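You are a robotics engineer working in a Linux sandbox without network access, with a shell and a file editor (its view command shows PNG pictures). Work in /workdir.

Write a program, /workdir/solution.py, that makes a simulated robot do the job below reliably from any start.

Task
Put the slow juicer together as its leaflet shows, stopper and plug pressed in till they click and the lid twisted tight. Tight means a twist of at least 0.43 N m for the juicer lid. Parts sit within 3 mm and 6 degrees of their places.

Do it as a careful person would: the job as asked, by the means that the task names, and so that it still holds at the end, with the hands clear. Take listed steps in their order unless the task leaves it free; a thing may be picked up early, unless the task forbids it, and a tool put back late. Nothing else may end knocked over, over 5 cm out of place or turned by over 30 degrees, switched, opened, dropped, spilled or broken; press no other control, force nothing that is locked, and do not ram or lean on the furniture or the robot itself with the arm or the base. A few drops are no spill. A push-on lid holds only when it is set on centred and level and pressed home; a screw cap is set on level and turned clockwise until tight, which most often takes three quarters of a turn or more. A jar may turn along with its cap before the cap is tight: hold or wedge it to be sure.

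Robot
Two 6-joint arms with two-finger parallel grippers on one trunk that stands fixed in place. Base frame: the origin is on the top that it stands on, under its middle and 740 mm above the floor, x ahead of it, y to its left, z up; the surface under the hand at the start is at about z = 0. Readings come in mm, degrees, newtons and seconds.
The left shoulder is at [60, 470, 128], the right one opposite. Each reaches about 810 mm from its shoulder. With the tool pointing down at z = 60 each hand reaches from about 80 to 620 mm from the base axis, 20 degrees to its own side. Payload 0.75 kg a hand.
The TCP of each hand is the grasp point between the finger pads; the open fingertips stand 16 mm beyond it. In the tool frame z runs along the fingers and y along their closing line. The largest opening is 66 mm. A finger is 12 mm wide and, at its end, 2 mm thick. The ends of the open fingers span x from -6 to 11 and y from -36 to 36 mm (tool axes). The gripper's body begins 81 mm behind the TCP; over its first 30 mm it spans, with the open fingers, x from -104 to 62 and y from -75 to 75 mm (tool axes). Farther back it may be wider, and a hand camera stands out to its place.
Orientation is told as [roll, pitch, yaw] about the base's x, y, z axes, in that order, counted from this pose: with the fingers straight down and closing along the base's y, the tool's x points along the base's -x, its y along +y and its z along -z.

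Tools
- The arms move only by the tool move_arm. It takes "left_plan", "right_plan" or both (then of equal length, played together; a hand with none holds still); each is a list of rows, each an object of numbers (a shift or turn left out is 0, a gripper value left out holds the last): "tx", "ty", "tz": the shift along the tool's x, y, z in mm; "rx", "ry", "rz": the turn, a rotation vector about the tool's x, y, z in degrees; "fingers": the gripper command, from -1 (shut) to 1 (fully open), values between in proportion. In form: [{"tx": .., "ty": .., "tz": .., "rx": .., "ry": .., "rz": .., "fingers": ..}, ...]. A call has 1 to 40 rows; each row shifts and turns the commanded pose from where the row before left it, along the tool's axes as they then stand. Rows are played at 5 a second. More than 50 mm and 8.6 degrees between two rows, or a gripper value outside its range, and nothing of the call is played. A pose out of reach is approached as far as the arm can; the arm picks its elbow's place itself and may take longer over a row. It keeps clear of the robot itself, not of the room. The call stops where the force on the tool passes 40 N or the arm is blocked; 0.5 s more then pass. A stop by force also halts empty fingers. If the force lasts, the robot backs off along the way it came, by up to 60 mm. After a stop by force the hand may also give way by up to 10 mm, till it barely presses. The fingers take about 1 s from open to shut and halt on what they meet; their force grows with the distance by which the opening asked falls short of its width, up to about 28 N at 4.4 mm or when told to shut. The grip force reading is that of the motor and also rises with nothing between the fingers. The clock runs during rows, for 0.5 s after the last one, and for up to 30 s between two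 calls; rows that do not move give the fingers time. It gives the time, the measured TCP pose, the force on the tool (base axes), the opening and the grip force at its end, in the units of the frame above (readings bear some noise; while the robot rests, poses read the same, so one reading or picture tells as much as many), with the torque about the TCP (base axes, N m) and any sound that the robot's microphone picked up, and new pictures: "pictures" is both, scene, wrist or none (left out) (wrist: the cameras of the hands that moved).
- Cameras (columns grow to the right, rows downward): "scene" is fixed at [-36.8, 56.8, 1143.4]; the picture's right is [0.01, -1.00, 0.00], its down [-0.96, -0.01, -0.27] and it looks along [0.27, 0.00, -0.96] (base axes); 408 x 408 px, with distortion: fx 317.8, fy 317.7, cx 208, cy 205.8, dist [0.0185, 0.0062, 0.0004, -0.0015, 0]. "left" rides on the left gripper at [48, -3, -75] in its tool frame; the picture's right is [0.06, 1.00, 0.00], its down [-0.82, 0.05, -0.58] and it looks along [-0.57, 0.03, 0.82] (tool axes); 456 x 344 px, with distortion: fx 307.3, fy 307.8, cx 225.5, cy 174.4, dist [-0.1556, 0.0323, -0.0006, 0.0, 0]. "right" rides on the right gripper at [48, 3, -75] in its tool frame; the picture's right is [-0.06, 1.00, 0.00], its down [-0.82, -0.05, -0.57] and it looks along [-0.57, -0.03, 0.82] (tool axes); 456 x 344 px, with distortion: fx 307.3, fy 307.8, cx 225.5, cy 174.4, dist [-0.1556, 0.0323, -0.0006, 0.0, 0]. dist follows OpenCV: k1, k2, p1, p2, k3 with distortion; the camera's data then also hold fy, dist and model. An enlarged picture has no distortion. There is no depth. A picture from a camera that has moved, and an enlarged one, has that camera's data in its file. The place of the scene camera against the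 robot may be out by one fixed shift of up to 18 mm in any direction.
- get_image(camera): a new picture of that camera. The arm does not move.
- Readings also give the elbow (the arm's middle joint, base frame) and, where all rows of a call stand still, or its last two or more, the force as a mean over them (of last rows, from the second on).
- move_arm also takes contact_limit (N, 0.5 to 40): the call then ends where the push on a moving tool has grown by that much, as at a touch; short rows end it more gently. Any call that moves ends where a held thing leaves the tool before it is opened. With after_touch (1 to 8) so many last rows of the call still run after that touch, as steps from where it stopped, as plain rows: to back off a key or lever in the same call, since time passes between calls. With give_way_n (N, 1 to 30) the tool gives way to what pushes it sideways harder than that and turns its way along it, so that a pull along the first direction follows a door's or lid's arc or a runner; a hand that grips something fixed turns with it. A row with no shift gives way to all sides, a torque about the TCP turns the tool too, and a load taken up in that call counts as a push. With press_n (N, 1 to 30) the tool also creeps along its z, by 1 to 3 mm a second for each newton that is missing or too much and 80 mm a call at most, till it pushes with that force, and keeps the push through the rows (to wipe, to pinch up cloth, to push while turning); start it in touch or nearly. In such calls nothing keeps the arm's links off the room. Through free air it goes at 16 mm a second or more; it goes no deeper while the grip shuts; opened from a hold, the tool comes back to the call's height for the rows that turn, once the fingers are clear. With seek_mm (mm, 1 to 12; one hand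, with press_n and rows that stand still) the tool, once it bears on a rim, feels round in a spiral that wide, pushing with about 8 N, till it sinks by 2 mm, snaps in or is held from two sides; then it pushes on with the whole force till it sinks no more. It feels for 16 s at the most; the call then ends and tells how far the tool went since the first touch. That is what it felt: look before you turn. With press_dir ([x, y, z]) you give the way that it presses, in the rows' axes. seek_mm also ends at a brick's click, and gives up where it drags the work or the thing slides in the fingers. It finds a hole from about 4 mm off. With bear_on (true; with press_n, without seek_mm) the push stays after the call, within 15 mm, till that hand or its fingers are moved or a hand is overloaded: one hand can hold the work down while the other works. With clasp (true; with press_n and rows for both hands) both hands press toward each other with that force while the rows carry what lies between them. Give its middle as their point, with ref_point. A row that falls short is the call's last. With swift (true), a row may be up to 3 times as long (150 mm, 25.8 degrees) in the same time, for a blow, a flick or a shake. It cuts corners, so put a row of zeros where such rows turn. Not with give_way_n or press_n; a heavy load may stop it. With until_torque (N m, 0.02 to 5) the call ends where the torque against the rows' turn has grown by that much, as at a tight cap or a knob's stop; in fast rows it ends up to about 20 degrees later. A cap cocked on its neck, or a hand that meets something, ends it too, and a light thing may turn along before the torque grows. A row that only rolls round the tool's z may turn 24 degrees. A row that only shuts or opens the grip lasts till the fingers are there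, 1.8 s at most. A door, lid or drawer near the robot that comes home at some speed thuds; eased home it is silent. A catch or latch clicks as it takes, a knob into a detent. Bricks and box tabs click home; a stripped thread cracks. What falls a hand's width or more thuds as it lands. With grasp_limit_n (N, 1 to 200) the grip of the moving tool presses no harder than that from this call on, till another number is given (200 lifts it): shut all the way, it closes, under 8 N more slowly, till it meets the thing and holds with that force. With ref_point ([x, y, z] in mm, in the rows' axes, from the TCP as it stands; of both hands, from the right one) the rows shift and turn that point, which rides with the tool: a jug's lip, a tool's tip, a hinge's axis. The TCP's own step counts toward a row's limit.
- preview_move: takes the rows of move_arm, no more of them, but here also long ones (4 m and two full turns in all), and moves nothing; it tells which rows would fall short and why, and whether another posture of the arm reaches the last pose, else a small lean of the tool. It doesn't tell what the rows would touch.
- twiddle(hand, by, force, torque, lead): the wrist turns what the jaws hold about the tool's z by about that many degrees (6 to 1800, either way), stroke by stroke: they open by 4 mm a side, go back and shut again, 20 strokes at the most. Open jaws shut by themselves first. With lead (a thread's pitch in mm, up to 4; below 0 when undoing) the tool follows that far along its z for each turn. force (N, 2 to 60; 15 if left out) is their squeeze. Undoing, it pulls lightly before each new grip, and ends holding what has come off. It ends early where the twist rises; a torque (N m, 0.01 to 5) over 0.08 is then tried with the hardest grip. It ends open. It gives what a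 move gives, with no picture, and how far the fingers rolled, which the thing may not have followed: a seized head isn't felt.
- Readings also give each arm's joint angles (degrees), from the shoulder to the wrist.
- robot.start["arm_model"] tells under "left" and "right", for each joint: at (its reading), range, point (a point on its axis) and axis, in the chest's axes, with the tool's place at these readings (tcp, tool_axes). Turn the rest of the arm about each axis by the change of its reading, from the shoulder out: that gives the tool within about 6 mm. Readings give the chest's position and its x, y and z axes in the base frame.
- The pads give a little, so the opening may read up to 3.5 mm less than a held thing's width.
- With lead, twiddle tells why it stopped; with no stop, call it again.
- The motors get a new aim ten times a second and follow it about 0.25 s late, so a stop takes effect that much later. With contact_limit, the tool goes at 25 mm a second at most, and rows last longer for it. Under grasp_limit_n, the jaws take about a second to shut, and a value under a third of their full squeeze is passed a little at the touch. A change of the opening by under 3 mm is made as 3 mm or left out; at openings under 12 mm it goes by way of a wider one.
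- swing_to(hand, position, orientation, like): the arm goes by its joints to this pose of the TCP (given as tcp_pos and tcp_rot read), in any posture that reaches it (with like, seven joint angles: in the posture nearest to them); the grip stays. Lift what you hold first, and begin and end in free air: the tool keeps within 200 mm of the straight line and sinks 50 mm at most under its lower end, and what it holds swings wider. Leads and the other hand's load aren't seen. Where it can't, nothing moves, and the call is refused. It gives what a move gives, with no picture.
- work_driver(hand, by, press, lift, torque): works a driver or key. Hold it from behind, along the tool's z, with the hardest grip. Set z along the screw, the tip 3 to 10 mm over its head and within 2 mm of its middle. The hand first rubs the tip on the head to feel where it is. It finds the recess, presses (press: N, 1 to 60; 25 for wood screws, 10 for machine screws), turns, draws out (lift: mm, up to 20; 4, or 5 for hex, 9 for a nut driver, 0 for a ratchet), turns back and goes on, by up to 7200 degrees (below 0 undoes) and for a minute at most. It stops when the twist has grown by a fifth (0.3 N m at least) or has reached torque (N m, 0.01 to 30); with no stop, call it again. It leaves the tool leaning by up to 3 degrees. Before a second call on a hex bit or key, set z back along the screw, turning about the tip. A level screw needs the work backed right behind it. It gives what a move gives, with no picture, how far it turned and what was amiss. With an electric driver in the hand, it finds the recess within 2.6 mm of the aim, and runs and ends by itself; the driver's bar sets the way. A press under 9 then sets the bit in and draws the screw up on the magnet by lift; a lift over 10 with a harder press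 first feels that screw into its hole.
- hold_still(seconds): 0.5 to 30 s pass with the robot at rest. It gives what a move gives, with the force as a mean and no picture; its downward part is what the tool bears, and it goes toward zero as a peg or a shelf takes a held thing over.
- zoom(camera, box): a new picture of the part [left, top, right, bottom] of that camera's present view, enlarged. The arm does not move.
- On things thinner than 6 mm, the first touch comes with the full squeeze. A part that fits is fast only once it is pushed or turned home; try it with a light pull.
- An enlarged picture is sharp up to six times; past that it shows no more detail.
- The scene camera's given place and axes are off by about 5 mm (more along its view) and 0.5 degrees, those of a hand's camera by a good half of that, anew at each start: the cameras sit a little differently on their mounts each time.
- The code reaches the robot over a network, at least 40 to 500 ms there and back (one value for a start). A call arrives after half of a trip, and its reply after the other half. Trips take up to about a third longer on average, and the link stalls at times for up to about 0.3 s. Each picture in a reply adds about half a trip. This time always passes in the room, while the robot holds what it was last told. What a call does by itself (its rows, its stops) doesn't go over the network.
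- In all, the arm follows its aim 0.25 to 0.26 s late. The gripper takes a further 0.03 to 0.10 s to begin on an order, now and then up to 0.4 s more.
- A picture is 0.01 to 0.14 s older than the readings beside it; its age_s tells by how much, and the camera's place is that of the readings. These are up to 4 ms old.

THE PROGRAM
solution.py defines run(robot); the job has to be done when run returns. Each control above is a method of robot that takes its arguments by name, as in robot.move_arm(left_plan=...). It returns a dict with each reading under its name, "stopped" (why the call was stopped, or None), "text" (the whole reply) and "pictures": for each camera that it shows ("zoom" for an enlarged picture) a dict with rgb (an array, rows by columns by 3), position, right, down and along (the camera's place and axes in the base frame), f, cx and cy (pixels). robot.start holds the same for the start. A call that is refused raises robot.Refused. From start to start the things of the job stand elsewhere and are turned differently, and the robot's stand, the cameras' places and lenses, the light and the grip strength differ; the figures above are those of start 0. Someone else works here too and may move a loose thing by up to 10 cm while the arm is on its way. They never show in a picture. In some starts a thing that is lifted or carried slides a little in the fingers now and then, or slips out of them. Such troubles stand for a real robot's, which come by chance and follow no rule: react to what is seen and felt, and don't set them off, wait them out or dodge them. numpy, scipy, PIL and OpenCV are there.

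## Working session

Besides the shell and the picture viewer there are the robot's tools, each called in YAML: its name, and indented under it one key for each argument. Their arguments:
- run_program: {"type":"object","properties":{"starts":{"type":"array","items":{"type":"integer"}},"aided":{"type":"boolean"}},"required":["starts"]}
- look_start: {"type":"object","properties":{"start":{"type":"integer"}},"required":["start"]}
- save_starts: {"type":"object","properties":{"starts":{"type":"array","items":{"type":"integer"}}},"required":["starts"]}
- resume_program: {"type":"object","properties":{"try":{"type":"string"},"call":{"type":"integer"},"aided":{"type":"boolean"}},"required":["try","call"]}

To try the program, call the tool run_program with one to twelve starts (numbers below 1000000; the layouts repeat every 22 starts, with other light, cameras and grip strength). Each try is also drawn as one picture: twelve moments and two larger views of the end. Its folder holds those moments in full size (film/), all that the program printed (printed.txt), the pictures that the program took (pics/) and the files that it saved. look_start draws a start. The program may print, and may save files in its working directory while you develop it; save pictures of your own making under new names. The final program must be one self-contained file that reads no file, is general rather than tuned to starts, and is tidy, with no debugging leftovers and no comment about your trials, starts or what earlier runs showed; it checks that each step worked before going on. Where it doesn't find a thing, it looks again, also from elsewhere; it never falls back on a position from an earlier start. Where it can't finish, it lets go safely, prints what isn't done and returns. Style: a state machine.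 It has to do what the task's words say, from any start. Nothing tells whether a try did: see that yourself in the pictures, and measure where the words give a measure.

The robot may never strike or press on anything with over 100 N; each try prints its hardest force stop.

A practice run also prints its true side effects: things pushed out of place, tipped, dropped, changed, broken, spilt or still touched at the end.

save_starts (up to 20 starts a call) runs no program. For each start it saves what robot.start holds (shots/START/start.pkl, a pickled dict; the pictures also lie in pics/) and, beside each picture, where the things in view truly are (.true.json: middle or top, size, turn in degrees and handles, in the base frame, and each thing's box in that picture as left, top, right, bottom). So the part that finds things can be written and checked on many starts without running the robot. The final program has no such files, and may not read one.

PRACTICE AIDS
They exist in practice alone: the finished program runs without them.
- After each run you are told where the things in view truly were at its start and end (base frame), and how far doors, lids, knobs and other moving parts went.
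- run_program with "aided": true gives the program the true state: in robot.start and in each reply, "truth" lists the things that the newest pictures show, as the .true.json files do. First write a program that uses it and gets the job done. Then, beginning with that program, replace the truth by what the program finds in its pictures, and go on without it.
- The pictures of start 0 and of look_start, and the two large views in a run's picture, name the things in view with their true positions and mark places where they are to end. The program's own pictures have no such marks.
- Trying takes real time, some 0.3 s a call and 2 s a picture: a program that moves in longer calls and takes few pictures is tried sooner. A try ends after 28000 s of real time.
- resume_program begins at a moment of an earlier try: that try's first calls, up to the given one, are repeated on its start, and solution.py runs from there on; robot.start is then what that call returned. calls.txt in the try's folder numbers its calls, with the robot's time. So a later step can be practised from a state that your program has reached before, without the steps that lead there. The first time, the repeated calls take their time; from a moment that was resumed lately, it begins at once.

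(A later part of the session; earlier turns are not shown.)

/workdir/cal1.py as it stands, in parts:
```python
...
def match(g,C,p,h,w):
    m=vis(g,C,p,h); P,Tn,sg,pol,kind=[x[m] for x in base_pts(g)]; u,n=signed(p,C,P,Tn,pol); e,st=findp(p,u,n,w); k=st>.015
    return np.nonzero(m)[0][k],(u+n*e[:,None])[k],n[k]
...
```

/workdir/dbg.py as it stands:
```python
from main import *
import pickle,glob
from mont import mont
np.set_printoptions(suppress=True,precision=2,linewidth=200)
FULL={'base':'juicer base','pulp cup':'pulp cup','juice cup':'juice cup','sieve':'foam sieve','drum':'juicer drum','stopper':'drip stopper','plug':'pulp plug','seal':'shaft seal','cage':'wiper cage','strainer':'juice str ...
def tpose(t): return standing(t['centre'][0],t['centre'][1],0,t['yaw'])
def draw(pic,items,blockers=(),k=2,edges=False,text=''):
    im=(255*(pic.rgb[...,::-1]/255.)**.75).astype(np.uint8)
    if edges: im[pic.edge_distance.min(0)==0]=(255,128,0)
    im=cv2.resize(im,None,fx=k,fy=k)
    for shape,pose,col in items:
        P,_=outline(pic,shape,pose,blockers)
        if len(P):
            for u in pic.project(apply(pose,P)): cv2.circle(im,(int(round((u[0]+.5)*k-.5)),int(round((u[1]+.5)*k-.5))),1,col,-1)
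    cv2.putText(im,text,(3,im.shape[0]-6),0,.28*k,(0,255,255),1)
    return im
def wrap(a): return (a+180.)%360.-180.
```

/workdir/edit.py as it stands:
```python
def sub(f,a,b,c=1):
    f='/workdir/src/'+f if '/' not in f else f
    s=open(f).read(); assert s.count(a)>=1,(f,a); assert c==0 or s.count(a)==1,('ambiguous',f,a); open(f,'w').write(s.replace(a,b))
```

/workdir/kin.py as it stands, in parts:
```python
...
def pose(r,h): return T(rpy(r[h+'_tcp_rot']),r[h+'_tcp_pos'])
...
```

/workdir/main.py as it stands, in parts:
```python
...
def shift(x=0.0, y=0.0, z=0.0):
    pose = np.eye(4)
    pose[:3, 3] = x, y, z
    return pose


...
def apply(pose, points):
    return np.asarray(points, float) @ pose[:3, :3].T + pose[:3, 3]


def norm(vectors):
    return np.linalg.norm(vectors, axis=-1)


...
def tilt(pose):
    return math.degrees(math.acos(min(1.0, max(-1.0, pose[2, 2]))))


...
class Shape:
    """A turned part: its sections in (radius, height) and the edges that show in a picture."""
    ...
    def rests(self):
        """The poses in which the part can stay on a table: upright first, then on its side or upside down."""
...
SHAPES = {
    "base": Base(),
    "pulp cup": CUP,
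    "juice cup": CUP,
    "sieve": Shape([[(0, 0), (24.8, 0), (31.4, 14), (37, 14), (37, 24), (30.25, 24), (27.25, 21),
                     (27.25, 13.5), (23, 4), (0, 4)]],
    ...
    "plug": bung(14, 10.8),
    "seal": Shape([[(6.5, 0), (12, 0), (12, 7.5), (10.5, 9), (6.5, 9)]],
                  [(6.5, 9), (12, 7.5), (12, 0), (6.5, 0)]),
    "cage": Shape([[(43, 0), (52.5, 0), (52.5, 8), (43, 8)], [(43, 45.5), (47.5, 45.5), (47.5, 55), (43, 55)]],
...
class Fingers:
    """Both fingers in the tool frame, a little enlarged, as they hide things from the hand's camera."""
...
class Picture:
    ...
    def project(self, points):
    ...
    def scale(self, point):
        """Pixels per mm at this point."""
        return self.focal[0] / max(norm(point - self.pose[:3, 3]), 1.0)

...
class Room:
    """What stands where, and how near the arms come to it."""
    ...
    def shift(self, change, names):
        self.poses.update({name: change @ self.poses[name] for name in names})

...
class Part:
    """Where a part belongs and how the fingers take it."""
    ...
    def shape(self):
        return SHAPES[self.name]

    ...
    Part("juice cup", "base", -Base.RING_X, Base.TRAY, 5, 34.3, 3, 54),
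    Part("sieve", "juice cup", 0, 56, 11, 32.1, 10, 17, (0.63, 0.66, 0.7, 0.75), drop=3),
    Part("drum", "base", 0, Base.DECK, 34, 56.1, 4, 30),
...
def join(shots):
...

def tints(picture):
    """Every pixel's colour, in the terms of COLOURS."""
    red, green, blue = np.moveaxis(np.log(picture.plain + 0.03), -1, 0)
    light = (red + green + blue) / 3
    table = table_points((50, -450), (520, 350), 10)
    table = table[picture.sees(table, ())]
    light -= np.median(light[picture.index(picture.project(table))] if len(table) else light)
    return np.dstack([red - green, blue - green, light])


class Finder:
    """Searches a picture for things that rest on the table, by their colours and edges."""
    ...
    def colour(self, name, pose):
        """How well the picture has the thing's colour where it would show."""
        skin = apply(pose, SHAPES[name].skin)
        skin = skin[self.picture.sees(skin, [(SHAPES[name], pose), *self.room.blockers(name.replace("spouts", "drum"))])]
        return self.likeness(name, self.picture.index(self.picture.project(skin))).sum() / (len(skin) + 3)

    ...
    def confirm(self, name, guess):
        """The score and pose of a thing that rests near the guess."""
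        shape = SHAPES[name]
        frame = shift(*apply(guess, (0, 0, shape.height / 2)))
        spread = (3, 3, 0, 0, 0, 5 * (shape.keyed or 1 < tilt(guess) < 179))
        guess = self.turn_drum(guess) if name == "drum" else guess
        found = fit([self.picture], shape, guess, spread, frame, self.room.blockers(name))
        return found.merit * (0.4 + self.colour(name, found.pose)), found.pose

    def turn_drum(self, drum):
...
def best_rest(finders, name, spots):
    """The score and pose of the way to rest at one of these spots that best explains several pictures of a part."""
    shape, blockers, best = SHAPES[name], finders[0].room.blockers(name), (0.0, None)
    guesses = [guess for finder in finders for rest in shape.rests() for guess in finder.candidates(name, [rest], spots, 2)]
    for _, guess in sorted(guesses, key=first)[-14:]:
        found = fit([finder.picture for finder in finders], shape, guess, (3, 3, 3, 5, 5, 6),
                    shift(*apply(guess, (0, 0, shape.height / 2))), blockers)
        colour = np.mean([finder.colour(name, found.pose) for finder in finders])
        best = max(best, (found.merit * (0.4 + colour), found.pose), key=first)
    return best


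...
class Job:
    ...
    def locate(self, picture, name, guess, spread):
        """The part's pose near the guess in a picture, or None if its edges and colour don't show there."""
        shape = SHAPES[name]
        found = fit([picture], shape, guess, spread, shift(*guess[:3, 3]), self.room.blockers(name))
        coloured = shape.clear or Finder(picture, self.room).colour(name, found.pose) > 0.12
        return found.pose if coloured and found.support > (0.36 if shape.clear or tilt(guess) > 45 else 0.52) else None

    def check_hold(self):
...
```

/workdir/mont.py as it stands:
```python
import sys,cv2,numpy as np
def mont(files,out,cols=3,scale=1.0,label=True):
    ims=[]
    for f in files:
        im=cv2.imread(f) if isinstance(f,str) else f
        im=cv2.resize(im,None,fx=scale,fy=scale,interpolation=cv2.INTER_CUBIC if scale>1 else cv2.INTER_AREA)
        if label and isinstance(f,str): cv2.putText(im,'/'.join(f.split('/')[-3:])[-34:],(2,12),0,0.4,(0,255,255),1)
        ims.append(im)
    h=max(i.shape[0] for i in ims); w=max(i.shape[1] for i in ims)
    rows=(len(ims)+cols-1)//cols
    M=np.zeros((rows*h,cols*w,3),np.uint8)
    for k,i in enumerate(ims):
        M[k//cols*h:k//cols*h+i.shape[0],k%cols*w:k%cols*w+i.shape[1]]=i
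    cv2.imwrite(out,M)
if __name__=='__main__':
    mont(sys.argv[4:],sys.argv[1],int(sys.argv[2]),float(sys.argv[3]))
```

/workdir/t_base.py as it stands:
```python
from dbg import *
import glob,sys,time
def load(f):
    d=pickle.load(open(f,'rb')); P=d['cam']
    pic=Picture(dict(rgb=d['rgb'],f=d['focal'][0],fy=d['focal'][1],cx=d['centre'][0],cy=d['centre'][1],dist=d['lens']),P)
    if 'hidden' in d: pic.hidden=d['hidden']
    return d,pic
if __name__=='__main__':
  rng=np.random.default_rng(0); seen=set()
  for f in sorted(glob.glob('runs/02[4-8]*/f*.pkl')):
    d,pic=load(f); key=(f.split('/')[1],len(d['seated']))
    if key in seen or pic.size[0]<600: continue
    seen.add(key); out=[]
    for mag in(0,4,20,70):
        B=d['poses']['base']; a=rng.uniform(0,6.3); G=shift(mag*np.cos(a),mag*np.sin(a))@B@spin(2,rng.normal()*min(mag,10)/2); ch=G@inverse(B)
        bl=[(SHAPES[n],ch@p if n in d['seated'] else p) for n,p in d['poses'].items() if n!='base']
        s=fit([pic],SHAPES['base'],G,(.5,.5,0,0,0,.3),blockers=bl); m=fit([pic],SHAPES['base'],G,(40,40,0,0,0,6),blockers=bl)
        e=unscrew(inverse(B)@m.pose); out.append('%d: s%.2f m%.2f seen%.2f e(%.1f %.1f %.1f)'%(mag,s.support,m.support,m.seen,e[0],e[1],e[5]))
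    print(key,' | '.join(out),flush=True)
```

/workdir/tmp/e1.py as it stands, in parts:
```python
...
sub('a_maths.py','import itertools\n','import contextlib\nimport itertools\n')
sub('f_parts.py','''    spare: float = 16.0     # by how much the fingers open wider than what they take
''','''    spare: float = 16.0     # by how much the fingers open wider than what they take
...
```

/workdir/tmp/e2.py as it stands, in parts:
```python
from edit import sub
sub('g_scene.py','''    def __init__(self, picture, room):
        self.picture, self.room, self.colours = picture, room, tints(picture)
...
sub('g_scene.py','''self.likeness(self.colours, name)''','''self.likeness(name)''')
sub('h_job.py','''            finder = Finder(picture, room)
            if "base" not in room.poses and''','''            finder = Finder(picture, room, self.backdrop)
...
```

```bash
cd /workdir && grep -n "juice cup\|== sieve\|look sieve" runs/035_start9/log.txt | cut -c1-200 | head -20; sed -n '/== juice cup/,/== sieve/p' runs/035_start9/log.txt | cut -c1-200 | grep -v "look juice" | head; grep "look pusher" runs/035_start22/log.txt | cut -c1-110 | head -8; python brief.py runs/035_start23 runs/035_start7 | cut -c1-700
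```

```text
15:== juice cup right lean 20 cost 1.1   call 45 t 94 real 135
16:  look juice cup  sup 0.98 seen 0.55 col 0.38 [-0.5 -0.1 -0.6] at [264.4 -415.5] z-0.6 tilt 0.1 T[267.0 -417.0] z0 tilt 0 yaw -94
17:  look juice cup  sup 0.95 seen 0.49 col 0.36 [0.2 0.0 0.3] at [264.5 -415.6] z-0.3 tilt 0.1 T[267.0 -417.0] z0 tilt 0 yaw -94
19:    [57] MOVED juice cup [267.0 -417.0 35.0] [264.0 -417.0 35.0] 0
23:  look juice cup  sup 0.91 seen 0.56 col 0.38 [0.4 -0.0 -0.9] at [361.3 66.9] z11.1 tilt 0.1 T[360.0 66.0] z12 tilt 0 yaw -66
24:== sieve right lean 20 cost 1.4   call 79 t 150 real 195
25:  look sieve  sup 0.96 seen 0.51 col 0.67 [0.1 0.3 -0.1] at [216.3 -180.3] z-0.1 tilt 0.2 T[217.0 -182.0] z0 tilt 0 yaw 110
26:  look sieve  sup 0.96 seen 0.42 col 0.65 [-0.0 0.1 -0.2] at [216.3 -180.2] z-0.3 tilt 0.1 T[217.0 -182.0] z0 tilt 0 yaw 110
31:    [102] MOVED juice cup [360.0 66.0 48.0] [358.0 67.0 47.0] 0
33:  look sieve  sup 0.93 seen 0.53 col 0.71 [-1.8 -0.2 -0.7] at [359.6 66.8] z67.3 tilt 0.2 T[358.0 66.0] z68 tilt 0 yaw 151
81:== sieve left lean 0 cost 0.4  TOUCHUP call 267 t 490 real 575
82:  look sieve  sup 0.91 seen 0.43 col 0.81 [0.1 -0.0 -0.3] at [359.6 66.8] z67.7 tilt 0.4 T[358.0 66.0] z68 tilt 0 yaw 151
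173:   juice cup T[357.0 66.0] z12 tilt 0 yaw -68
== juice cup right lean 20 cost 1.1   call 45 t 94 real 135
   [56] come_down [-0.1 0.1 0.6] P -16/3.3 -8/-0.3 -8/13.9 -9/8.2 -12/2.6 -7/0.6
    [57] MOVED juice cup [267.0 -417.0 35.0] [264.0 -417.0 35.0] 0
  hold sup 0.94 seen 0.35 k 1.00 n 1 [0.4 1.4 -0.7 -1.1 -0.8 5.2] open 3.1 tilt 2.8 at [257.1 -415.7] z24.3 T[260.0 -418.0] z22 tilt 3 yaw -100
  hold sup 0.89 seen 0.35 k 1.00 n 1 [0.1 -0.1 0.1 -0.6 0.0 0.1] open 3.1 tilt 1.2 at [359.5 65.5] z31.3 T[358.0 65.0] z31 tilt 1 yaw -66
   [75] come_down  0.4 foot [0.7 -0.2 0.4] tilt 0.8 [3.2 4.4 3.3] 3.1 P -20/2.9 -18/0.4 -14/9.3 -12/5.1 -9/4.3 -6/1.1 -4/0.4
== sieve right lean 20 cost 1.4   call 79 t 150 real 195
  look pusher  sup 0.77 seen 0.78 col 0.45 [0.1 0.9 -0.4] at [142.3 -113.4] z-0.4 tilt 0.1 T[142.0 -114.0] z0 
  look pusher  sup 0.73 seen 0.70 col 0.37 [-0.2 -0.1 0.1] at [142.2 -113.3] z-0.3 tilt 0.2 T[142.0 -114.0] z0
  look pusher FAILED sup 0.66 seen 0.69 col 0.11 [0.4 -0.4 -0.3] at [320.4 -70.3] z194.0 tilt 0.2 T[320.0 -70.
  look pusher FAILED sup 0.64 seen 0.69 col 0.11 [0.3 0.4 -1.2] at [320.2 -69.7] z193.1 tilt 0.1 T[320.0 -70.0
  look pusher FAILED sup 0.46 seen 0.71 col 0.12 [0.1 4.9 -31.1] at [319.3 -68.9] z196.2 tilt 5.6 T[320.0 -70.
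  look pusher FAILED sup 0.29 seen 0.84 col 0.19 [-1.5 -8.4 -12.6] at [312.3 -81.7] z247.7 tilt 10.2 T[320.0 -
  look pusher  sup 0.69 seen 0.68 col 0.24 [3.1 -3.8 3.2] at [322.7 -73.3] z197.5 tilt 0.9 T[320.0 -70.0] z194
  look pusher  sup 0.66 seen 0.69 col 0.14 [-4.3 0.2 -0.8] at [318.7 -73.0] z196.7 tilt 0.8 T[320.0 -70.0] z19
##### runs/035_start23
 > survey call 0 find False missing [] > calibrate call 11 off [-1.3 -3.3] yaw 0.2 [0.1 0.2 0.5 -1.4 -0.0 -1.5 -1.7 0.1 1.0 0.3 -0.2 0.1 1.6 -1.9 -0.1 -0.2 0.3 0.1] [0.5 0.1 0.3 -3.7 3.8 -4.2 14.5 1.4 -0.4 -0.4 -0.2 0.3 -0.4 0.4 1.0 0.0 0.4 0.2] > survey call 56
== pulp cup right lean 0 cost 0.0   call 64 t 225 l l g h h d l
== juice cup right lean 10 cost 0.4   call 95 t 279 MOVED[96](juice cup [-93, 22, 0] t0) L(FAILED0.07 e[96, -3, 2] t0.0/0) TROUBLE approach the juice cup is not where it was > recover call 97 > survey call 97 juice cup 0.63 at [164.7 -329.5] z0.0 tilt 0 T[164.0 -329.0] z0 tilt 0 yaw -76 > inspect call 106 inspect juice cup 3 0.66 ('[164.0 -328.6] z-0.1', 0) T[164.0 -329.0] z0 tilt 0 yaw -76 5s
== juice cup right lean 10 cost 0.4   call 118 t 355 l l g h h d l
== sieve right lean 10 cost 0.7   call 151 t 416 l l g h h d l
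== drum left lean 20 cost 1.1   call 181 t 465 l l g h H(0.82 -0.0 -0.1 -0.2 -0.3 -0.3 0.4 e[0, 0, 4] t2) d L(0.49 e[-2, 0, 3] t1.5/0)
== stopper right lean 10 cost 2.4   call 220 t 534 l l g h h s0.89 d [253] snap p10:10.8 l
== plug right lean 0 cost 0.0   call 258 t 613 l l g h h s0.85 d p10:11.4 p14:11.3 [295] snap l
== sieve left lean 0 cost 0.4  TOUCHUP call 299 t 678 l
== seal right lean 20 cost 4.8   call 302 t 694 l l g h h d p10:21.5 p13:20.5 L(0.81 e[0, 0, 1] t7.4/10) > push_seal call 340 G(-0.1 -0.7 3.6) p12:25.7 p16:24.4 G(0.5 -0.3 17.9) p12:24.3 p16:23.8 p20:21.7 MOVED[364](seal [0, 0, -4] t3) p23:17.1 MOVED[365](seal [0, 0, -8] t2) p26:9.7 p25:9.7 l
== cage right lean 0 cost 4.0   call 371 t 834 l l g h h d l
== strainer right lean 0 cost 1.9   call 418 t 902 l l G(-0.1 0.1 -2.7) h h d l
== auger right lean 0 cost 0.0   call 464 t 971 L(0.79 e[-1, 1, -3] t0.3/0) L(0.81 e[-1, 1, -3] t0.6/0) g h h D(0.2 0.1 12.0 t0.9) b b L(0.93 e[0, -1, 4] t2.0/1)
== lid left lean 30 cost 2.9   call 510 t 1041 L(0.59 e[-1, 0, -1] t0.2/0) L(0.58 e[0, 1, 0] t0.3/0) g H(0.55 -0.2 0.0 0.0 0.1 0.2 -0.1 e[0, 1, 1] t1) H(0.49 0.0 -0.0 -0.0 -0.0 0.0 0.0 e[0, 0, 3] t1) d L(0.57 e[0, -1, 0] t0.0/0) > tighten call 541 G(0.6 -0.3 -2.1) r-0.02 MOVED[561](plug [-4, 0, -1] t0) r0.53 r0.65 r0.77 r0.31 r-0.03 L(0.60 e[1, 0, 0] t0.0/0)
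== hopper right lean 0 cost 0.1   call 581 t 1172 l l g MOVED[592](hopper [-6, 0, 1] t2) H(0.95 0.7 -0.4 0.9 -1.5 0.4 -6.8 e[0, 1, 2] t2) > put_aside call 594 d TROUBLE put_aside the hopper has to be taken anew > recover call 608 > survey call 608 hopper 0.95 at [455.6 -297.5] z0.0 tilt 0 T[455.0 -297.0] z0 tilt 0 yaw -54 > inspect call 618 inspect hopper 3 0.96 ('[453.6 -296.2] z-0.7', 0) T[455.0 -297.0] z0 tilt 0 yaw -54 4s
== hopper right lean 0 cost 0.1   call 626 t 1263 l l g MOVED[637](hopper [2, 4, 0] t1) h h d l
== pusher right lean 20 cost 1.2   call 652 t 1311 l l g h h d l
== pulp cup right lean 10 cost 0.9  TOUCHUP call 706 t 1389 l
== sieve left lean 0 cost 0.6  TOUCHUP call 708 t 1394 l
END t 1420 calls 713 |base T[320 -70] z0 |pulp cup T[321 -202] z12 |juice cup T[319 62] z12 |sieve T[320 62] z68 |drum T[319 -70] z105 |stopper T[320 8] z119 |plug T[318 -149] z119 |seal T[320 -70] z111 |cage T[319 -70] z110 |strainer T[320 -70] z110 |auger T[320 -70] z119 |lid T[319 -70] z145 |hopper T[319 -71] z225 |pusher T[320 -71] z194 |
##### runs/035_start7
 > survey call 0 find False missing [] > calibrate call 11 > survey call 11
== pulp cup right lean 0 cost 0.0   call 18 t 16 l l g h h d l
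== juice cup right lean 20 cost 1.4   call 44 t 89 l l g h h d l
== sieve right lean 20 cost 1.8   call 78 t 137 l l g H(0.82 2.2 -0.3 2.0 -2.7 -0.3 -1.6 e[-2, 4, -4] t0) h d MOVED[104](sieve [0, 1, -4] t0) l
== drum left lean 10 cost 0.8   call 107 t 182 l l g h H(0.58 1.5 0.0 5.3 -0.9 -0.6 0.4 e[0, 0, 3] t2) d L(0.56 e[0, 0, -1] t0.1/0)
== stopper left lean 30 cost 3.3   call 148 t 250 l l g H(0.79 -0.4 -0.5 -0.1 0.5 -0.4 -0.3 e[0, 0, -4] t1) h s0.71 d p10:13.5 p14:13.3 l > click call 179 G(1.0 -1.2 4.1) p10:26.9 p14:26.4 [192] snap p18:25.8 l
== plug right lean 10 cost 2.9   call 197 t 328 l l g h h s0.91 d [235] snap p10:9.4 l
== sieve left lean 0 cost 0.4  TOUCHUP call 240 t 405 l
== seal right lean 10 cost 1.9   call 243 t 422 l l g h h d p10:19.6 p13:17.9 L(0.91 e[1, 0, 0] t4.1/3) > push_seal call 278 G(-0.0 0.1 4.7) p12:27.5 p16:27.2 MOVED[293](seal [1, 0, -2] t8) p20:26.1 p23:25.3 MOVED[295](seal [0, 0, -16] t5) p26:9.6 g p25:9.0 l
== cage right lean 0 cost 4.0   call 307 t 544 l l g h h D(-0.0 0.6 1.5 t1.3) l
== strainer right lean 20 cost 3.1   call 353 t 608 l l G(0.0 -1.2 -2.0) h h d l
== auger right lean 10 cost 0.3   call 402 t 675 l l g h h d l
== lid left lean 30 cost 2.7   call 443 t 734 L(0.57 e[2, 0, 0] t0.0/0) L(0.53 e[3, 0, 1] t0.2/0) g H(0.53 -0.4 -0.1 0.3 -0.0 -0.3 0.0 e[3, 0, 1] t1) H(0.47 0.7 0.0 -0.2 0.1 -0.2 -0.1 e[0, -1, 3] t1) d L(0.53 e[0, 0, 0] t0.1/0) > tighten call 476 g r-0.06 MOVED[495](lid [0, -1, 4] t0) r0.02 MOVED[515](lid [1, 1, -6] t0) r-0.06 r0.29 r0.35 r0.43 r0.53 r0.59 r0.64 r0.71 r0.29 r-0.01 L(0.56 e[0, 0, 0] t0.2/0)
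== hopper right lean 20 cost 1.0   call 548 t 910 l l g h h d l
== pusher right lean 30 cost 2.5   call 577 t 953 l l g h h d l
== pulp cup right lean 10 cost 0.9  TOUCHUP call 623 t 1020 l
== sieve left lean 0 cost 0.4  TOUCHUP call 625 t 1026 l
END t 1050 calls 630 |base T[348 -46] z0 |pulp cup T[355 -178] z12 |juice cup T[340 86] z12 |sieve T[341 87] z68 |drum T[348 -45] z105 |stopper T[346 33] z119 |plug T[351 -124] z119 |seal T[349 -45] z110 |cage T[347 -46] z110 |strainer T[348 -45] z110 |auger T[348 -46] z119 |lid T[348 -45] z145 |hopper T[348 -45] z225 |pusher T[348 -46] z194 |
```

```bash
cd /workdir && cat > tmp/t8.py <<'EOF'
from t_base import *
import os
for run in sorted(glob.glob('runs/02[6-9]*')+glob.glob('runs/03[0-25]*')):
    out=[]
    for f in sorted(glob.glob(run+'/p*.pkl')):
        d=pickle.load(open(f,'rb')); n=d['name']
        if n not in('juice cup','pulp cup','sieve') or d['pose'] is None: continue
        P=d['pose']
        if P[2,3]<8 or d['kind']=='inspect': continue
        T=tpose(d['truth']['base']); ring=apply(T,(132 if n=='pulp cup' else -132,0,0))[:2]; B=d['poses']['base']; ring2=apply(B,(132 if n=='pulp cup' else -132,0,0))[:2]
        t=np.array(d['truth'][n]['centre'][:2]); 
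        if norm(t-ring)>10: continue
        tool=d['fingers'][1]; R=tool[:2,:2]
        if d['kind']=='look':
            s='%s seen%s true%s'%(n[0],np.round(P[:2,3]-ring2,1),np.round(t-ring,1))
            if n=='sieve': s+=' cup%s'%np.round(np.array(d['truth']['juice cup']['centre'][:2])-ring,1)+' y%s'%np.round(tool[:2,1]*np.sign(tool[:2,1]@(P-tool)[:2,3]),1)
            out.append(s)
    print(run[5:],' | '.join(out[:3]).replace('. ',' ').replace('  ',' ').replace('[ ','['))
EOF
python tmp/t8.py; python - <<'EOF'
import pickle
d=pickle.load(open('/workdir/runs/035_start9/p011.pkl','rb')); print(d['truth']['base'],d['truth']['juice cup'])
EOF
```

```text
026_start4 p seen[-0.3 0.3] true[-0.9 -0.2] | j seen[-1  0.3] true[-1.1 -0.8] | s seen[-1.3 -0.9] true[-2.1 -0.8] cup[-1.1 -0.8] y[1 0.1]
026_start6 p seen[0.2 -0.3] true[0.5 -0.5] | j seen[-0.7 -0.5] true[-1.5 -2.5] | s seen[-0.9 -0.4] true[-1.5 -1.5] cup[-2.5 -1.5] y[0.9 0.4]
026_start7 p seen[-0.7 -1.2] true[0.1 -1.2] | j seen[-0.6 -0.6] true[-2.1 -0.8] | s seen[-1.6 -0.8] true[-2.1 -0.8] cup[-2.1 -0.8] y[1 0.]
026_start8 p seen[-0.3 0.3] true[0 0.] | j seen[0.4 -0.1] true[0 -1.] | s seen[2.3 0.1] true[2 0.] cup[-1 0.] y[0.9 0.4]
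027_start7 
028_start7 p seen[-1.4 -0.9] true[-0.9 -0.2] | j seen[0.3 -0.2] true[-1.1 -0.8] | j seen[-0.1 -0.6] true[-1.1 -0.8]
028_start8 p seen[1 0.7] true[2 0.]
029_start8 
030_start0 p seen[-0.2 1.2] true[0 1.] | j seen[0.6 0.8] true[0 0.] | s seen[1.5 0.9] true[1 1.] cup[0 0.] y[0.8 0.6]
030_start1 p seen[0.2 -0 ] true[0 0.] | j seen[-0.7 1.2] true[-1 0.] | s seen[0.5 0.4] true[0 0.] cup[-1 0.] y[0.9 0.4]
030_start2 p seen[-0.5 1.2] true[-1 0.] | j seen[-0.2 0.6] true[0 0.] | s seen[-3.3 5.3] true[-6 3.] cup[0 0.] y[1 -0.1]
030_start3 p seen[-0.9 0.3] true[0 0.] | j seen[-0.8 0.5] true[-1 0.] | s seen[-4.1 -2.7] true[-6 -4.] cup[-1 0.] y[0.9 0.4]
031_start2 p seen[-0.5 -0.6] true[-1 -1.] | j seen[0.5 1.9] true[0 1.] | s seen[0.2 -0.6] true[0 0.] cup[-1 0.] y[0.8 0.6]
031_start3 p seen[-0.3 0.4] true[0 0.] | j seen[-0.9 0.2] true[-1 -1.] | s seen[-1.1 -0.9] true[0 -1.] cup[-2 -1.] y[0.8 0.6]
032_start10 p seen[0.1 -0.9] true[1 -1.] | j seen[0.5 1.1] true[0 0.] | s seen[1.3 -0.9] true[1 -2.] cup[0 -1.] y[1 0.3]
032_start11 p seen[-0.1 -0.3] true[0.4 -0.1] | j seen[0.6 -0.7] true[0.6 -1.9] | s seen[2.4 -1.8] true[1.6 -1.9] cup[0.6 -1.9] y[1 0.1]
032_start5 p seen[-0.7 1 ] true[-0.1 0.8] | j seen[0.5 2.1] true[-0.9 1.2] | j seen[0 0.9] true[-0.9 1.2]
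032_start7 p seen[0.1 0.5] true[1.1 0.8] | j seen[0 -1.7] true[-1.1 -1.8] | s seen[-0.3 -1.7] true[-1.1 -1.8] cup[-1.1 -1.8] y[1 -0.1]
032_start9 p seen[-0 0.] true[2 -1.] | j seen[0.9 0.6] true[-1 0.] | s seen[-1.1 0.6] true[-2 0.] cup[-3 0.] y[1 -0.2]
035_start22 p seen[-0.4 1.1] true[0 0.] | j seen[-1.2 1.1] true[-1 0.] | s seen[-1.2 1.2] true[-1 2.] cup[-2 0.] y[0.8 0.6]
035_start23 p seen[0.6 0.3] true[1 0.] | j seen[1.3 1.7] true[0 0.] | s seen[0.5 1 ] true[0 0.] cup[-1 0.] y[0.9 0.4]
035_start7 p seen[-0.2 -0.7] true[0.1 -0.2] | j seen[0.6 1.3] true[-1.1 1.2] | s seen[0.6 0.9] true[-0.1 1.2] cup[-1.1 0.2] y[1 0.]
035_start9 p seen[-0.1 -0.2] true[1 -1.] | j seen[0.4 -0 ] true[-1 -1.] | s seen[-1.4 -0.2] true[-3 -1.] cup[-4 -1.] y[1 -0.3]
{'name': 'juicer base', 'centre': [361.0, -65.0, 69.0], 'size': [360.0, 150.0, 138.0], 'yaw': -90.0, 'tilt': 0, 'foot_top_z': [0.0, 138.0], 'ref': [361.0, -65.0, 69.0]} {'name': 'juice cup', 'centre': [358.0, 65.0, 67.0], 'size': [72.0, 72.0, 70.0], 'yaw': -66.0, 'tilt': 1, 'foot_top_z': [31.0, 103.0], 'ref': [358.0, 65.0, 67.0]}
```

```bash
cd /workdir; for r in 035_start9 032_start9 035_start22 035_start7; do sed -n '/== sieve/,/== drum/p' runs/$r/log.txt | sed -n '4,11p' | grep -v "look\|==" | cut -c1-150; done; sed -n 96,108p runs/035_start9/calls.txt | tr '\n' ';'
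```

```text
   [88] come_down [-0.1 0.5 -0.1] P -7/3.5 -7/0.3 -7/5.4 -9/-0.1
    [89] MOVED sieve [217.0 -182.0 12.0] [215.0 -183.0 12.0] 1
  hold sup 0.91 seen 0.28 k 0.66 n 4 [2.2 0.4 -1.3 0.7 0.6 -0.4] open 4.3 tilt 1.8 at [213.0 -184.3] z27.0 T[214.0 -186.0] z26 tilt 1 yaw 106
  hold sup 0.85 seen 0.28 k 0.66 n 4 [0.4 0.2 0.3 -0.3 -0.0 -0.8] open 4.3 tilt 1.0 at [360.6 65.5] z97.3 T[359.0 66.0] z96 tilt 1 yaw 151
    [102] MOVED juice cup [360.0 66.0 48.0] [358.0 67.0 47.0] 0
   [102] come_down  -1.0 foot [-1.0 -0.2 -1.0] tilt 0.6 [8.1 15.5 4.2] 4.3 P -20/2.4 -19/0.8 -18/-0.3 -17/9.6 -15/8.5 -13/5.5 -11/3.7 -9/-1.0
   [131] come_down [-0.6 0.1 -0.2] P -8/4.0 -6/0.3 -6/5.8 -9/-0.2
    [132] MOVED sieve [217.0 -182.0 12.0] [215.0 -183.0 12.0] 0
  hold sup 0.85 seen 0.28 k 0.70 n 4 [0.4 0.3 2.8 -0.9 -0.0 1.9] open 4.3 tilt 1.2 at [212.6 -182.0] z22.3 T[212.0 -184.0] z26 tilt 1 yaw 106
  hold sup 0.77 seen 0.28 k 0.70 n 4 [-0.6 0.4 -0.5 -0.1 -0.2 0.8] open 4.3 tilt 0.7 at [359.2 67.0] z98.6 T[357.0 65.0] z101 tilt 1 yaw 153
    [153] MOVED juice cup [360.0 67.0 47.0] [358.0 67.0 47.0] 0
   [153] come_down  -1.4 foot [0.6 1.2 -1.4] tilt 1.0 [7.4 13.1 8.5] 4.1 P -19/4.1 -18/2.5 -17/-1.0 -14/13.3 -12/8.7 -10/4.5 -8/4.1 -5/3.1 -4/-1.4
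   [143] come_down [-0.0 0.9 -0.1] P -2/3.7 0/-0.2 -1/6.4 -2/-0.1
  hold sup 0.88 seen 0.29 k 0.66 n 4 [3.6 -0.1 -1.3 -0.7 0.1 4.0] open 5.5 tilt 1.2 at [180.7 54.9] z27.8 T[181.0 55.0] z25 tilt 1 yaw 159
  hold sup 0.94 seen 0.29 k 0.66 n 4 [3.0 -0.1 0.6 0.5 0.1 5.7] open 5.1 tilt 1.2 at [317.7 65.9] z98.0 T[318.0 66.0] z96 tilt 2 yaw 176
   [162] come_down  0.4 foot [-0.2 0.0 0.4] tilt 0.2 [-0.5 -2.2 4.7] 5.1 P -2/4.1 -1/1.0 -1/-0.8 -1/10.3 -2/6.8 -2/3.4 -0/0.4
   [88] come_down [0.0 -0.5 -0.6] P -8/4.0 -11/0.5 -9/6.3 -10/0.9 -8/-0.6
    [89] MOVED sieve [108.0 -203.0 12.0] [108.0 -205.0 12.0] 1
  hold sup 0.82 seen 0.27 k 0.70 n 4 [2.2 -0.3 2.0 -2.7 -0.3 -1.6] open 4.9 tilt 2.5 at [106.1 -203.1] z22.6 T[108.0 -207.0] z27 tilt 0 yaw 68
  hold sup 0.83 seen 0.27 k 0.70 n 4 [1.1 0.1 -1.0 -1.0 0.1 -1.7] open 4.9 tilt 0.5 at [341.2 85.9] z105.5 T[340.0 85.0] z107 tilt 2 yaw 39
   [102] come_down  -1.5 foot [-0.2 0.2 -1.5] tilt 0.2 [8.0 20.5 2.5] 4.9 P -19/0.0 -18/10.0 -18/6.7 -18/4.3 -16/1.2 -15/-1.5
    [104] MOVED sieve [341.0 86.0 84.0] [341.0 87.0 80.0] 0
96 183.1 s move_arm;97 184.3 s move_arm;98 185.7 s move_arm;99 187.2 s move_arm;100 188.6 s move_arm;101 190.1 s move_arm;102 191.5 s move_arm;103 193.4 s move_arm;104 195.4 s move_arm;105 197.7 s move_arm;106 199.5 s move_arm;107 199.8 s get_image;108 209.4 s move_arm;
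```

```bash
cd /workdir && cat > tmp/t9.py <<'EOF'
import re,glob,collections,numpy as np
T=collections.defaultdict(list);F=collections.defaultdict(list)
for f in sorted(glob.glob('runs/0[23]*/log.txt')):
    for l in open(f):
        m=re.match(r'\s+look (.*?) (FAILED)? sup ([\d.]+) seen [\d.]+ col ([\d.]+) \[.*?\] at \[(.*?)\] z([-\d.]+) tilt ([\d.]+) T\[(.*?)\] z([-\d.]+) tilt (\d+)',l)
        if not m: continue
        e=np.linalg.norm(np.array(m[5].split(),float)-np.array(m[8].split(),float))
        (T if e<5 else F if e>10 else collections.defaultdict(list))[m[1]].append((float(m[3]),float(m[4]),float(m[6])>50,f[5:16]))
for n in T:
    t=np.array([x[:3] for x in T[n]],float)
    print(n,len(t),'sup',np.sort(t[:,0])[:4],'col table',np.sort(t[t[:,2]==0,1])[:3],'seat',np.sort(t[t[:,2]==1,1])[:4],'| false',sorted([x[:2] for x in F[n]])[-4:])
EOF
python tmp/t9.py; cd runs/035_start9; ls d*seal_inspect* | tr '\n' ' '; cd ../..; python mont.py tmp/o.png 3 0.5 $(ls runs/035_start9/d*seal_look* | sed -n '2p;3p;7p;8p') $(ls runs/035_start22/d*pusher_look* | sed -n '3p;4p')
```

```text
pulp cup 92 sup [0.81 0.81 0.83 0.84] col table [0.18 0.21 0.23] seat [] | false [(0.16, 0.12)]
juice cup 98 sup [0.72 0.77 0.82 0.84] col table [0.13 0.17 0.23] seat [] | false [(0.07, 0.02)]
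sieve 242 sup [0.42 0.61 0.82 0.83] col table [0.1 0.1 0.1] seat [0.35 0.36 0.45 0.49] | false []
drum 53 sup [0.45 0.45 0.49 0.49] col table [0.47 0.53 0.54] seat [0.25 0.4  0.45 0.49] | false []
stopper 114 sup [0.37 0.53 0.56 0.65] col table [0.22 0.37 0.45] seat [0.3  0.32 0.45 0.45] | false [(0.66, 0.53), (0.69, 0.58), (0.7, 0.59), (0.79, 0.62)]
plug 76 sup [0.63 0.67 0.67 0.68] col table [0.25 0.29 0.31] seat [0.19 0.19 0.21 0.28] | false [(0.16, 0.05), (0.17, 0.05), (0.18, 0.05), (0.18, 0.05)]
seal 118 sup [0.69 0.7  0.71 0.72] col table [0.44 0.44 0.45] seat [0.31 0.36 0.37 0.38] | false [(0.08, 0.18), (0.33, 0.27)]
cage 49 sup [0.77 0.81 0.82 0.83] col table [0.38 0.42 0.42] seat [0.4  0.43 0.47 0.47] | false []
strainer 57 sup [0.83 0.84 0.84 0.84] col table [0.29 0.31 0.33] seat [0.34 0.39 0.4  0.42] | false []
auger 103 sup [0.38 0.52 0.54 0.56] col table [0.49 0.5  0.5 ] seat [0.41 0.49 0.51 0.52] | false [(0.52, 0.73), (0.53, 0.69), (0.67, 0.79), (0.8, 0.77)]
lid 59 sup [0.42 0.48 0.49 0.49] col table [0.46 0.48 0.64] seat [0.36 0.37 0.52 0.54] | false []
hopper 48 sup [0.84 0.84 0.86 0.86] col table [0.43 0.45 0.58] seat [0.48 0.65 0.7  0.71] | false []
pusher 85 sup [0.46 0.64 0.64 0.64] col table [0.35 0.37 0.39] seat [0.11 0.11 0.11 0.11] | false [(0.29, 0.19), (0.33, 0.19), (0.34, 0.18), (0.49, 0.14)]
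d040_seal_inspect.jpg d041_seal_inspect.jpg d042_seal_inspect.jpg d047_seal_inspect.jpg d048_seal_inspect.jpg d049_seal_inspect.jpg d056_seal_inspect.jpg d057_seal_inspect.jpg d058_seal_inspect.jpg 
```

View /workdir/tmp/o.png

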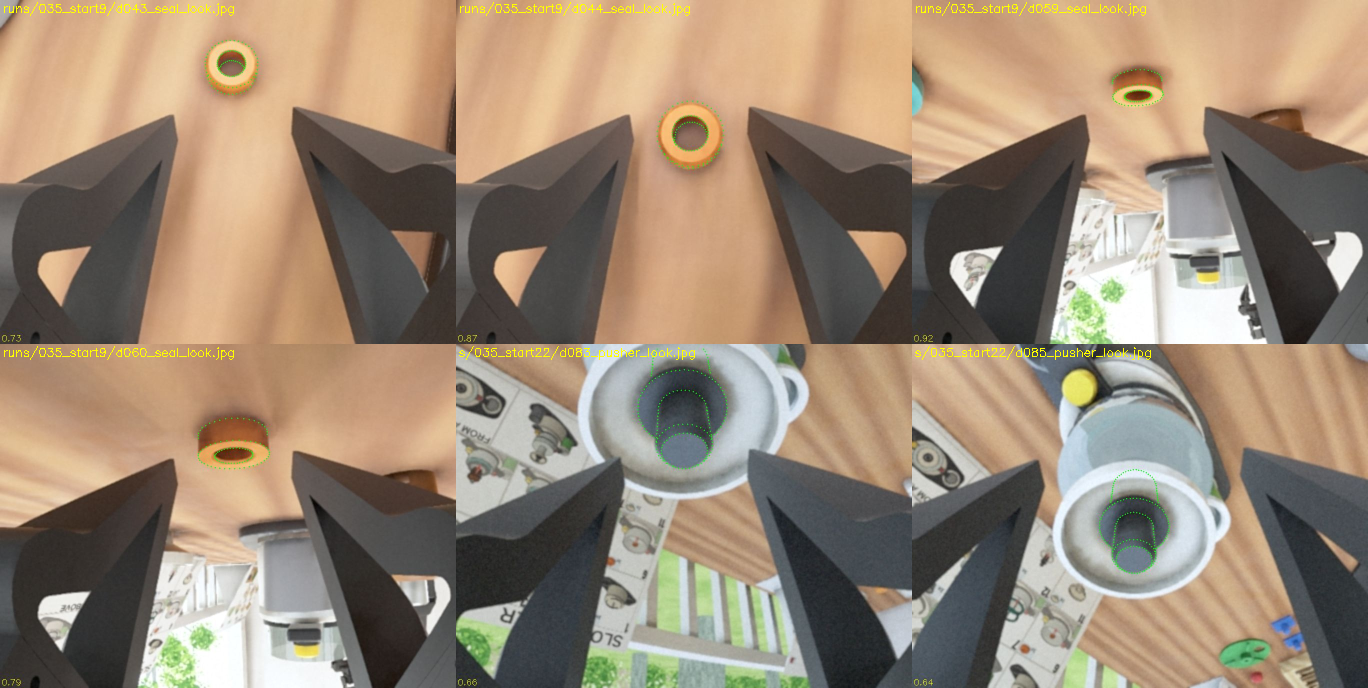

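```bash
cd /workdir && cat > tmp/t10.py <<'EOF'
from t_base import *
out=[]
for k in (44,56,57,58,60,40,41,42):
    d,p=load('runs/035_start9/p%03d.pkl'%k); c=p.project(apply(d['pose'],(0,0,4.5))); s=p.scale(d['pose'][:3,3])
    M=np.array([[7/s,0,150-c[0]*7/s],[0,7/s,120-c[1]*7/s]]); im=cv2.warpAffine(p.rgb[...,::-1],M,(300,240),flags=cv2.INTER_CUBIC)
    cv2.putText(im,'%d true tilt %d'%(k,d['truth']['seal']['tilt']),(4,14),0,.5,(0,0,0),1); out.append(im)
cv2.imwrite('tmp/o.png',np.vstack([np.hstack(out[:4]),np.hstack(out[4:])]))
EOF
python tmp/t10.py
```

```text
(no output)
```

View /workdir/tmp/o.png

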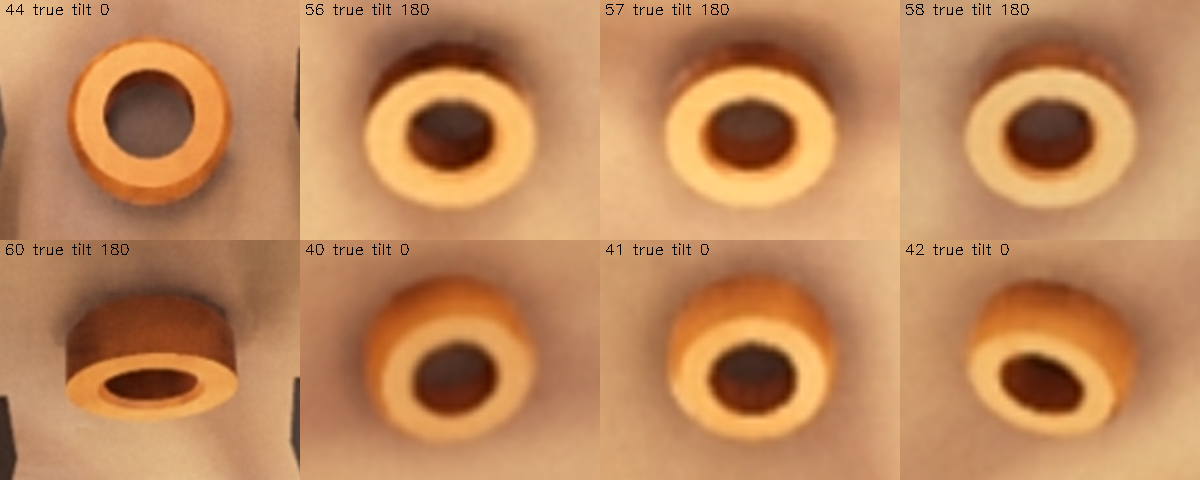

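```bash
cd /workdir && cat > tmp/t11.py <<'EOF'
from t_base import *
D=[]
for f in sorted(glob.glob('runs/0[23]*/p*.pkl')):
    d=pickle.load(open(f,'rb'))
    if d['name']=='seal' and d['kind']=='look' and d['pose'] is not None and d['truth']['seal']['tilt']<30:
        t=d['truth']['seal']
        if norm(apply(d['C']@d['pose'],(0,0,4.5))-t['centre'])<6 and 'guess' in d and tilt(d['guess'])<45: D.append(f)
print(len(D))
def mk(rims,sh=5.5,top=10.5,h=6.2): return Shape([[(h,0),(12,0),(12,sh),(top,9),(h,9)]],rims)
V={'A':SHAPES['seal'],'B':mk([(10.5,9),(6.2,9),(12,0),(6.2,0)]),'C':mk([(10.5,9),(6.2,9),(12,0),(6.2,0),(12,5.5)]),'D':mk([(10.2,9),(6,9),(12,0),(6,0),(12,5)],5,10.2,6),'E':mk([(10.2,9),(6.2,9),(12,0),(6.2,0),(12,6.5)],6.5,10.2)}
R={k:[] for k in V}
for f in D:
    d,p=load(f); p.blockers=[(Fingers(d['fingers'][0]),d['fingers'][1])]; t=d['truth']['seal']; bl=[(SHAPES[n],P) for n,P in d['poses'].items() if n!='seal']
    for k,S in V.items():
        r=fit([p],S,d['guess'],d['spread'],shift(*d['guess'][:3,3]),bl); e=apply(d['C']@r.pose,(0,0,4.5))-t['centre']
        R[k].append((r.pose[2,3]>50,r.support,norm(e[:2]),e[2],abs(tilt(r.pose)-t['tilt'])))
for k in V:
    a=np.array(R[k],float)
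    for s in(0,1): b=a[a[:,0]==s]; print(k,s,len(b),'sup %.2f min %.2f xy %.2f z %.2f+-%.2f tilt err %.1f max %.1f'%(b[:,1].mean(),b[:,1].min(),b[:,2].mean(),b[:,3].mean(),b[:,3].std(),b[:,4].mean(),b[:,4].max()))
EOF
python tmp/t11.py
```

```text
90
A 0 36 sup 0.80 min 0.69 xy 1.12 z -1.01+-0.48 tilt err 0.2 max 1.2
A 1 54 sup 0.83 min 0.72 xy 0.50 z -1.15+-0.47 tilt err 2.0 max 11.2
B 0 36 sup 0.89 min 0.81 xy 1.03 z 0.29+-0.64 tilt err 0.3 max 1.4
B 1 54 sup 0.84 min 0.68 xy 0.83 z 1.54+-2.16 tilt err 1.3 max 5.9
C 0 36 sup 0.85 min 0.77 xy 1.03 z 0.15+-0.53 tilt err 0.3 max 1.2
C 1 54 sup 0.80 min 0.71 xy 0.87 z 1.38+-0.75 tilt err 1.5 max 5.3
D 0 36 sup 0.84 min 0.76 xy 1.23 z 1.55+-0.81 tilt err 0.4 max 1.4
D 1 54 sup 0.79 min 0.67 xy 1.12 z 2.03+-0.85 tilt err 2.0 max 5.6
E 0 36 sup 0.83 min 0.75 xy 1.19 z 1.42+-0.71 tilt err 0.5 max 1.5
E 1 54 sup 0.77 min 0.64 xy 0.72 z 0.55+-0.47 tilt err 1.8 max 9.9
```

```bash
cd /workdir && sed -i "s/^V=.*/V={'F':mk([(10.7,9),(6.2,9),(12,0),(6.2,0),(12,6)],6,10.7),'G':mk([(10.5,9),(6.3,9),(12,0),(6.3,0),(12,6.5)],6.5,10.5,6.3),'H':mk([(10.6,9),(6.4,9),(12,0),(6.4,0),(12,6)],6,10.6,6.4),'I':mk([(10.6,9),(6.2,9),(12,0),(6.2,1),(12,7)],7,10.6)}/" tmp/t11.py && python tmp/t11.py
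```

```text
90
F 0 36 sup 0.84 min 0.77 xy 1.08 z -0.73+-0.57 tilt err 0.2 max 1.1
F 1 54 sup 0.81 min 0.71 xy 0.69 z 0.73+-0.66 tilt err 1.5 max 4.6
G 0 36 sup 0.84 min 0.77 xy 1.02 z -0.06+-0.47 tilt err 0.3 max 1.3
G 1 54 sup 0.79 min 0.71 xy 0.65 z 0.38+-0.44 tilt err 1.1 max 5.0
H 0 36 sup 0.85 min 0.78 xy 1.04 z -0.56+-0.44 tilt err 0.3 max 1.1
H 1 54 sup 0.80 min 0.70 xy 0.72 z 0.83+-0.70 tilt err 1.2 max 5.9
I 0 36 sup 0.84 min 0.77 xy 1.06 z -0.48+-0.51 tilt err 0.3 max 1.3
I 1 54 sup 0.79 min 0.72 xy 0.54 z -0.26+-0.45 tilt err 1.2 max 5.3
```

```bash
cd /workdir && cat > tmp/e3.py <<'EOF'
from edit import sub
sub('b_shapes.py','''    "seal": Shape([[(6.5, 0), (12, 0), (12, 7.5), (10.5, 9), (6.5, 9)]],
                  [(6.5, 9), (12, 7.5), (12, 0), (6.5, 0)]),''','''    "seal": Shape([[(6.3, 0), (12, 0), (12, 6.5), (10.5, 9), (6.3, 9)]],
                  [(10.5, 9), (6.3, 9), (12, 6.5), (12, 0), (6.3, 0)]),''')
sub('g_scene.py','''        return found.merit * (0.4 + self.colour(name, found.pose)), found.pose
''','''        return score(found, self.colour(name, found.pose)), found.pose
''')
sub('g_scene.py','''        best = max(best, (found.merit * (0.4 + colour), found.pose), key=first)''','''        best = max(best, (score(found, colour), found.pose), key=first)''')
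sub('g_scene.py','''def tints(picture):''','''def rating(found, colour):
    """How much speaks for a thing resting in a pose; that it stands upright is likelier than that it is upside down."""
    return found.merit * (0.4 + colour) * (0.9 if tilt(found.pose) > 150 else 1)


def tints(picture):''')
sub('g_scene.py','return score(found,','return rating(found,')
sub('g_scene.py','(score(found, colour)','(rating(found, colour)')
sub('h_job.py','''        coloured = shape.clear or Finder(picture, self.room).colour(name, found.pose) > 0.12
        return found.pose if coloured and found.support > (0.36 if shape.clear or tilt(guess) > 45 else 0.52) else None
''','''        faint = not shape.clear and Finder(picture, self.room).colour(name, found.pose) < 0.12
        enough = 0.6 if faint else 0.36 if shape.clear or tilt(guess) > 45 else 0.52
        return found.pose if found.support > enough else None
''')
sub('f_parts.py','''Part("sieve", "juice cup", 0, 56, 11, 32.1, 10, 17, (0.63, 0.66, 0.7, 0.75), drop=3),''','''Part("sieve", "juice cup", 0, 56, 7, 32.1, 10, 17, (0.63, 0.66, 0.7, 0.75), drop=7),''')
EOF
python tmp/e3.py; ./build.sh; cat > tmp/t12.py <<'EOF'
from t_base import *
import main
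for run,ks in(('035_start9',(40,47,56)),('035_start22',[int(f[-7:-4]) for f in sorted(glob.glob('runs/035_start22/p*.pkl')) if pickle.load(open(f,'rb'))['kind']=='inspect'][:1])):
  for k in ks:
    L=[load('runs/%s/p%03d.pkl'%(run,k+i)) for i in range(3)]; d=L[0][0]; R=Room(); R.poses=dict(d['poses']); R.seated=d['seated']
    for d,p in L: p.blockers=[(Fingers(d['fingers'][0]),d['fingers'][1])]
    Fs=[Finder(p,R) for d,p in L]; S=SHAPES['seal']; o=[]
    for r in Shape.rests(S):
        S.rests=lambda r=r:[r]; s,P=best_rest(Fs,'seal',d['spots']); o.append('%.0f: %.2f'%(tilt(P),s))
    print(run,k,d['truth']['seal']['tilt'],o)
EOF
python tmp/t12.py
```

```text
035_start9 40 0 ['1: 0.72', '174: 0.55', '95: 0.28']
035_start9 47 0 ['1: 0.72', '176: 0.55', '90: 0.28']
035_start9 56 180 ['3: 0.46', '179: 0.54', '95: 0.24']
035_start22 44 0 ['2: 0.68', '177: 0.52', '87: 0.26']
```

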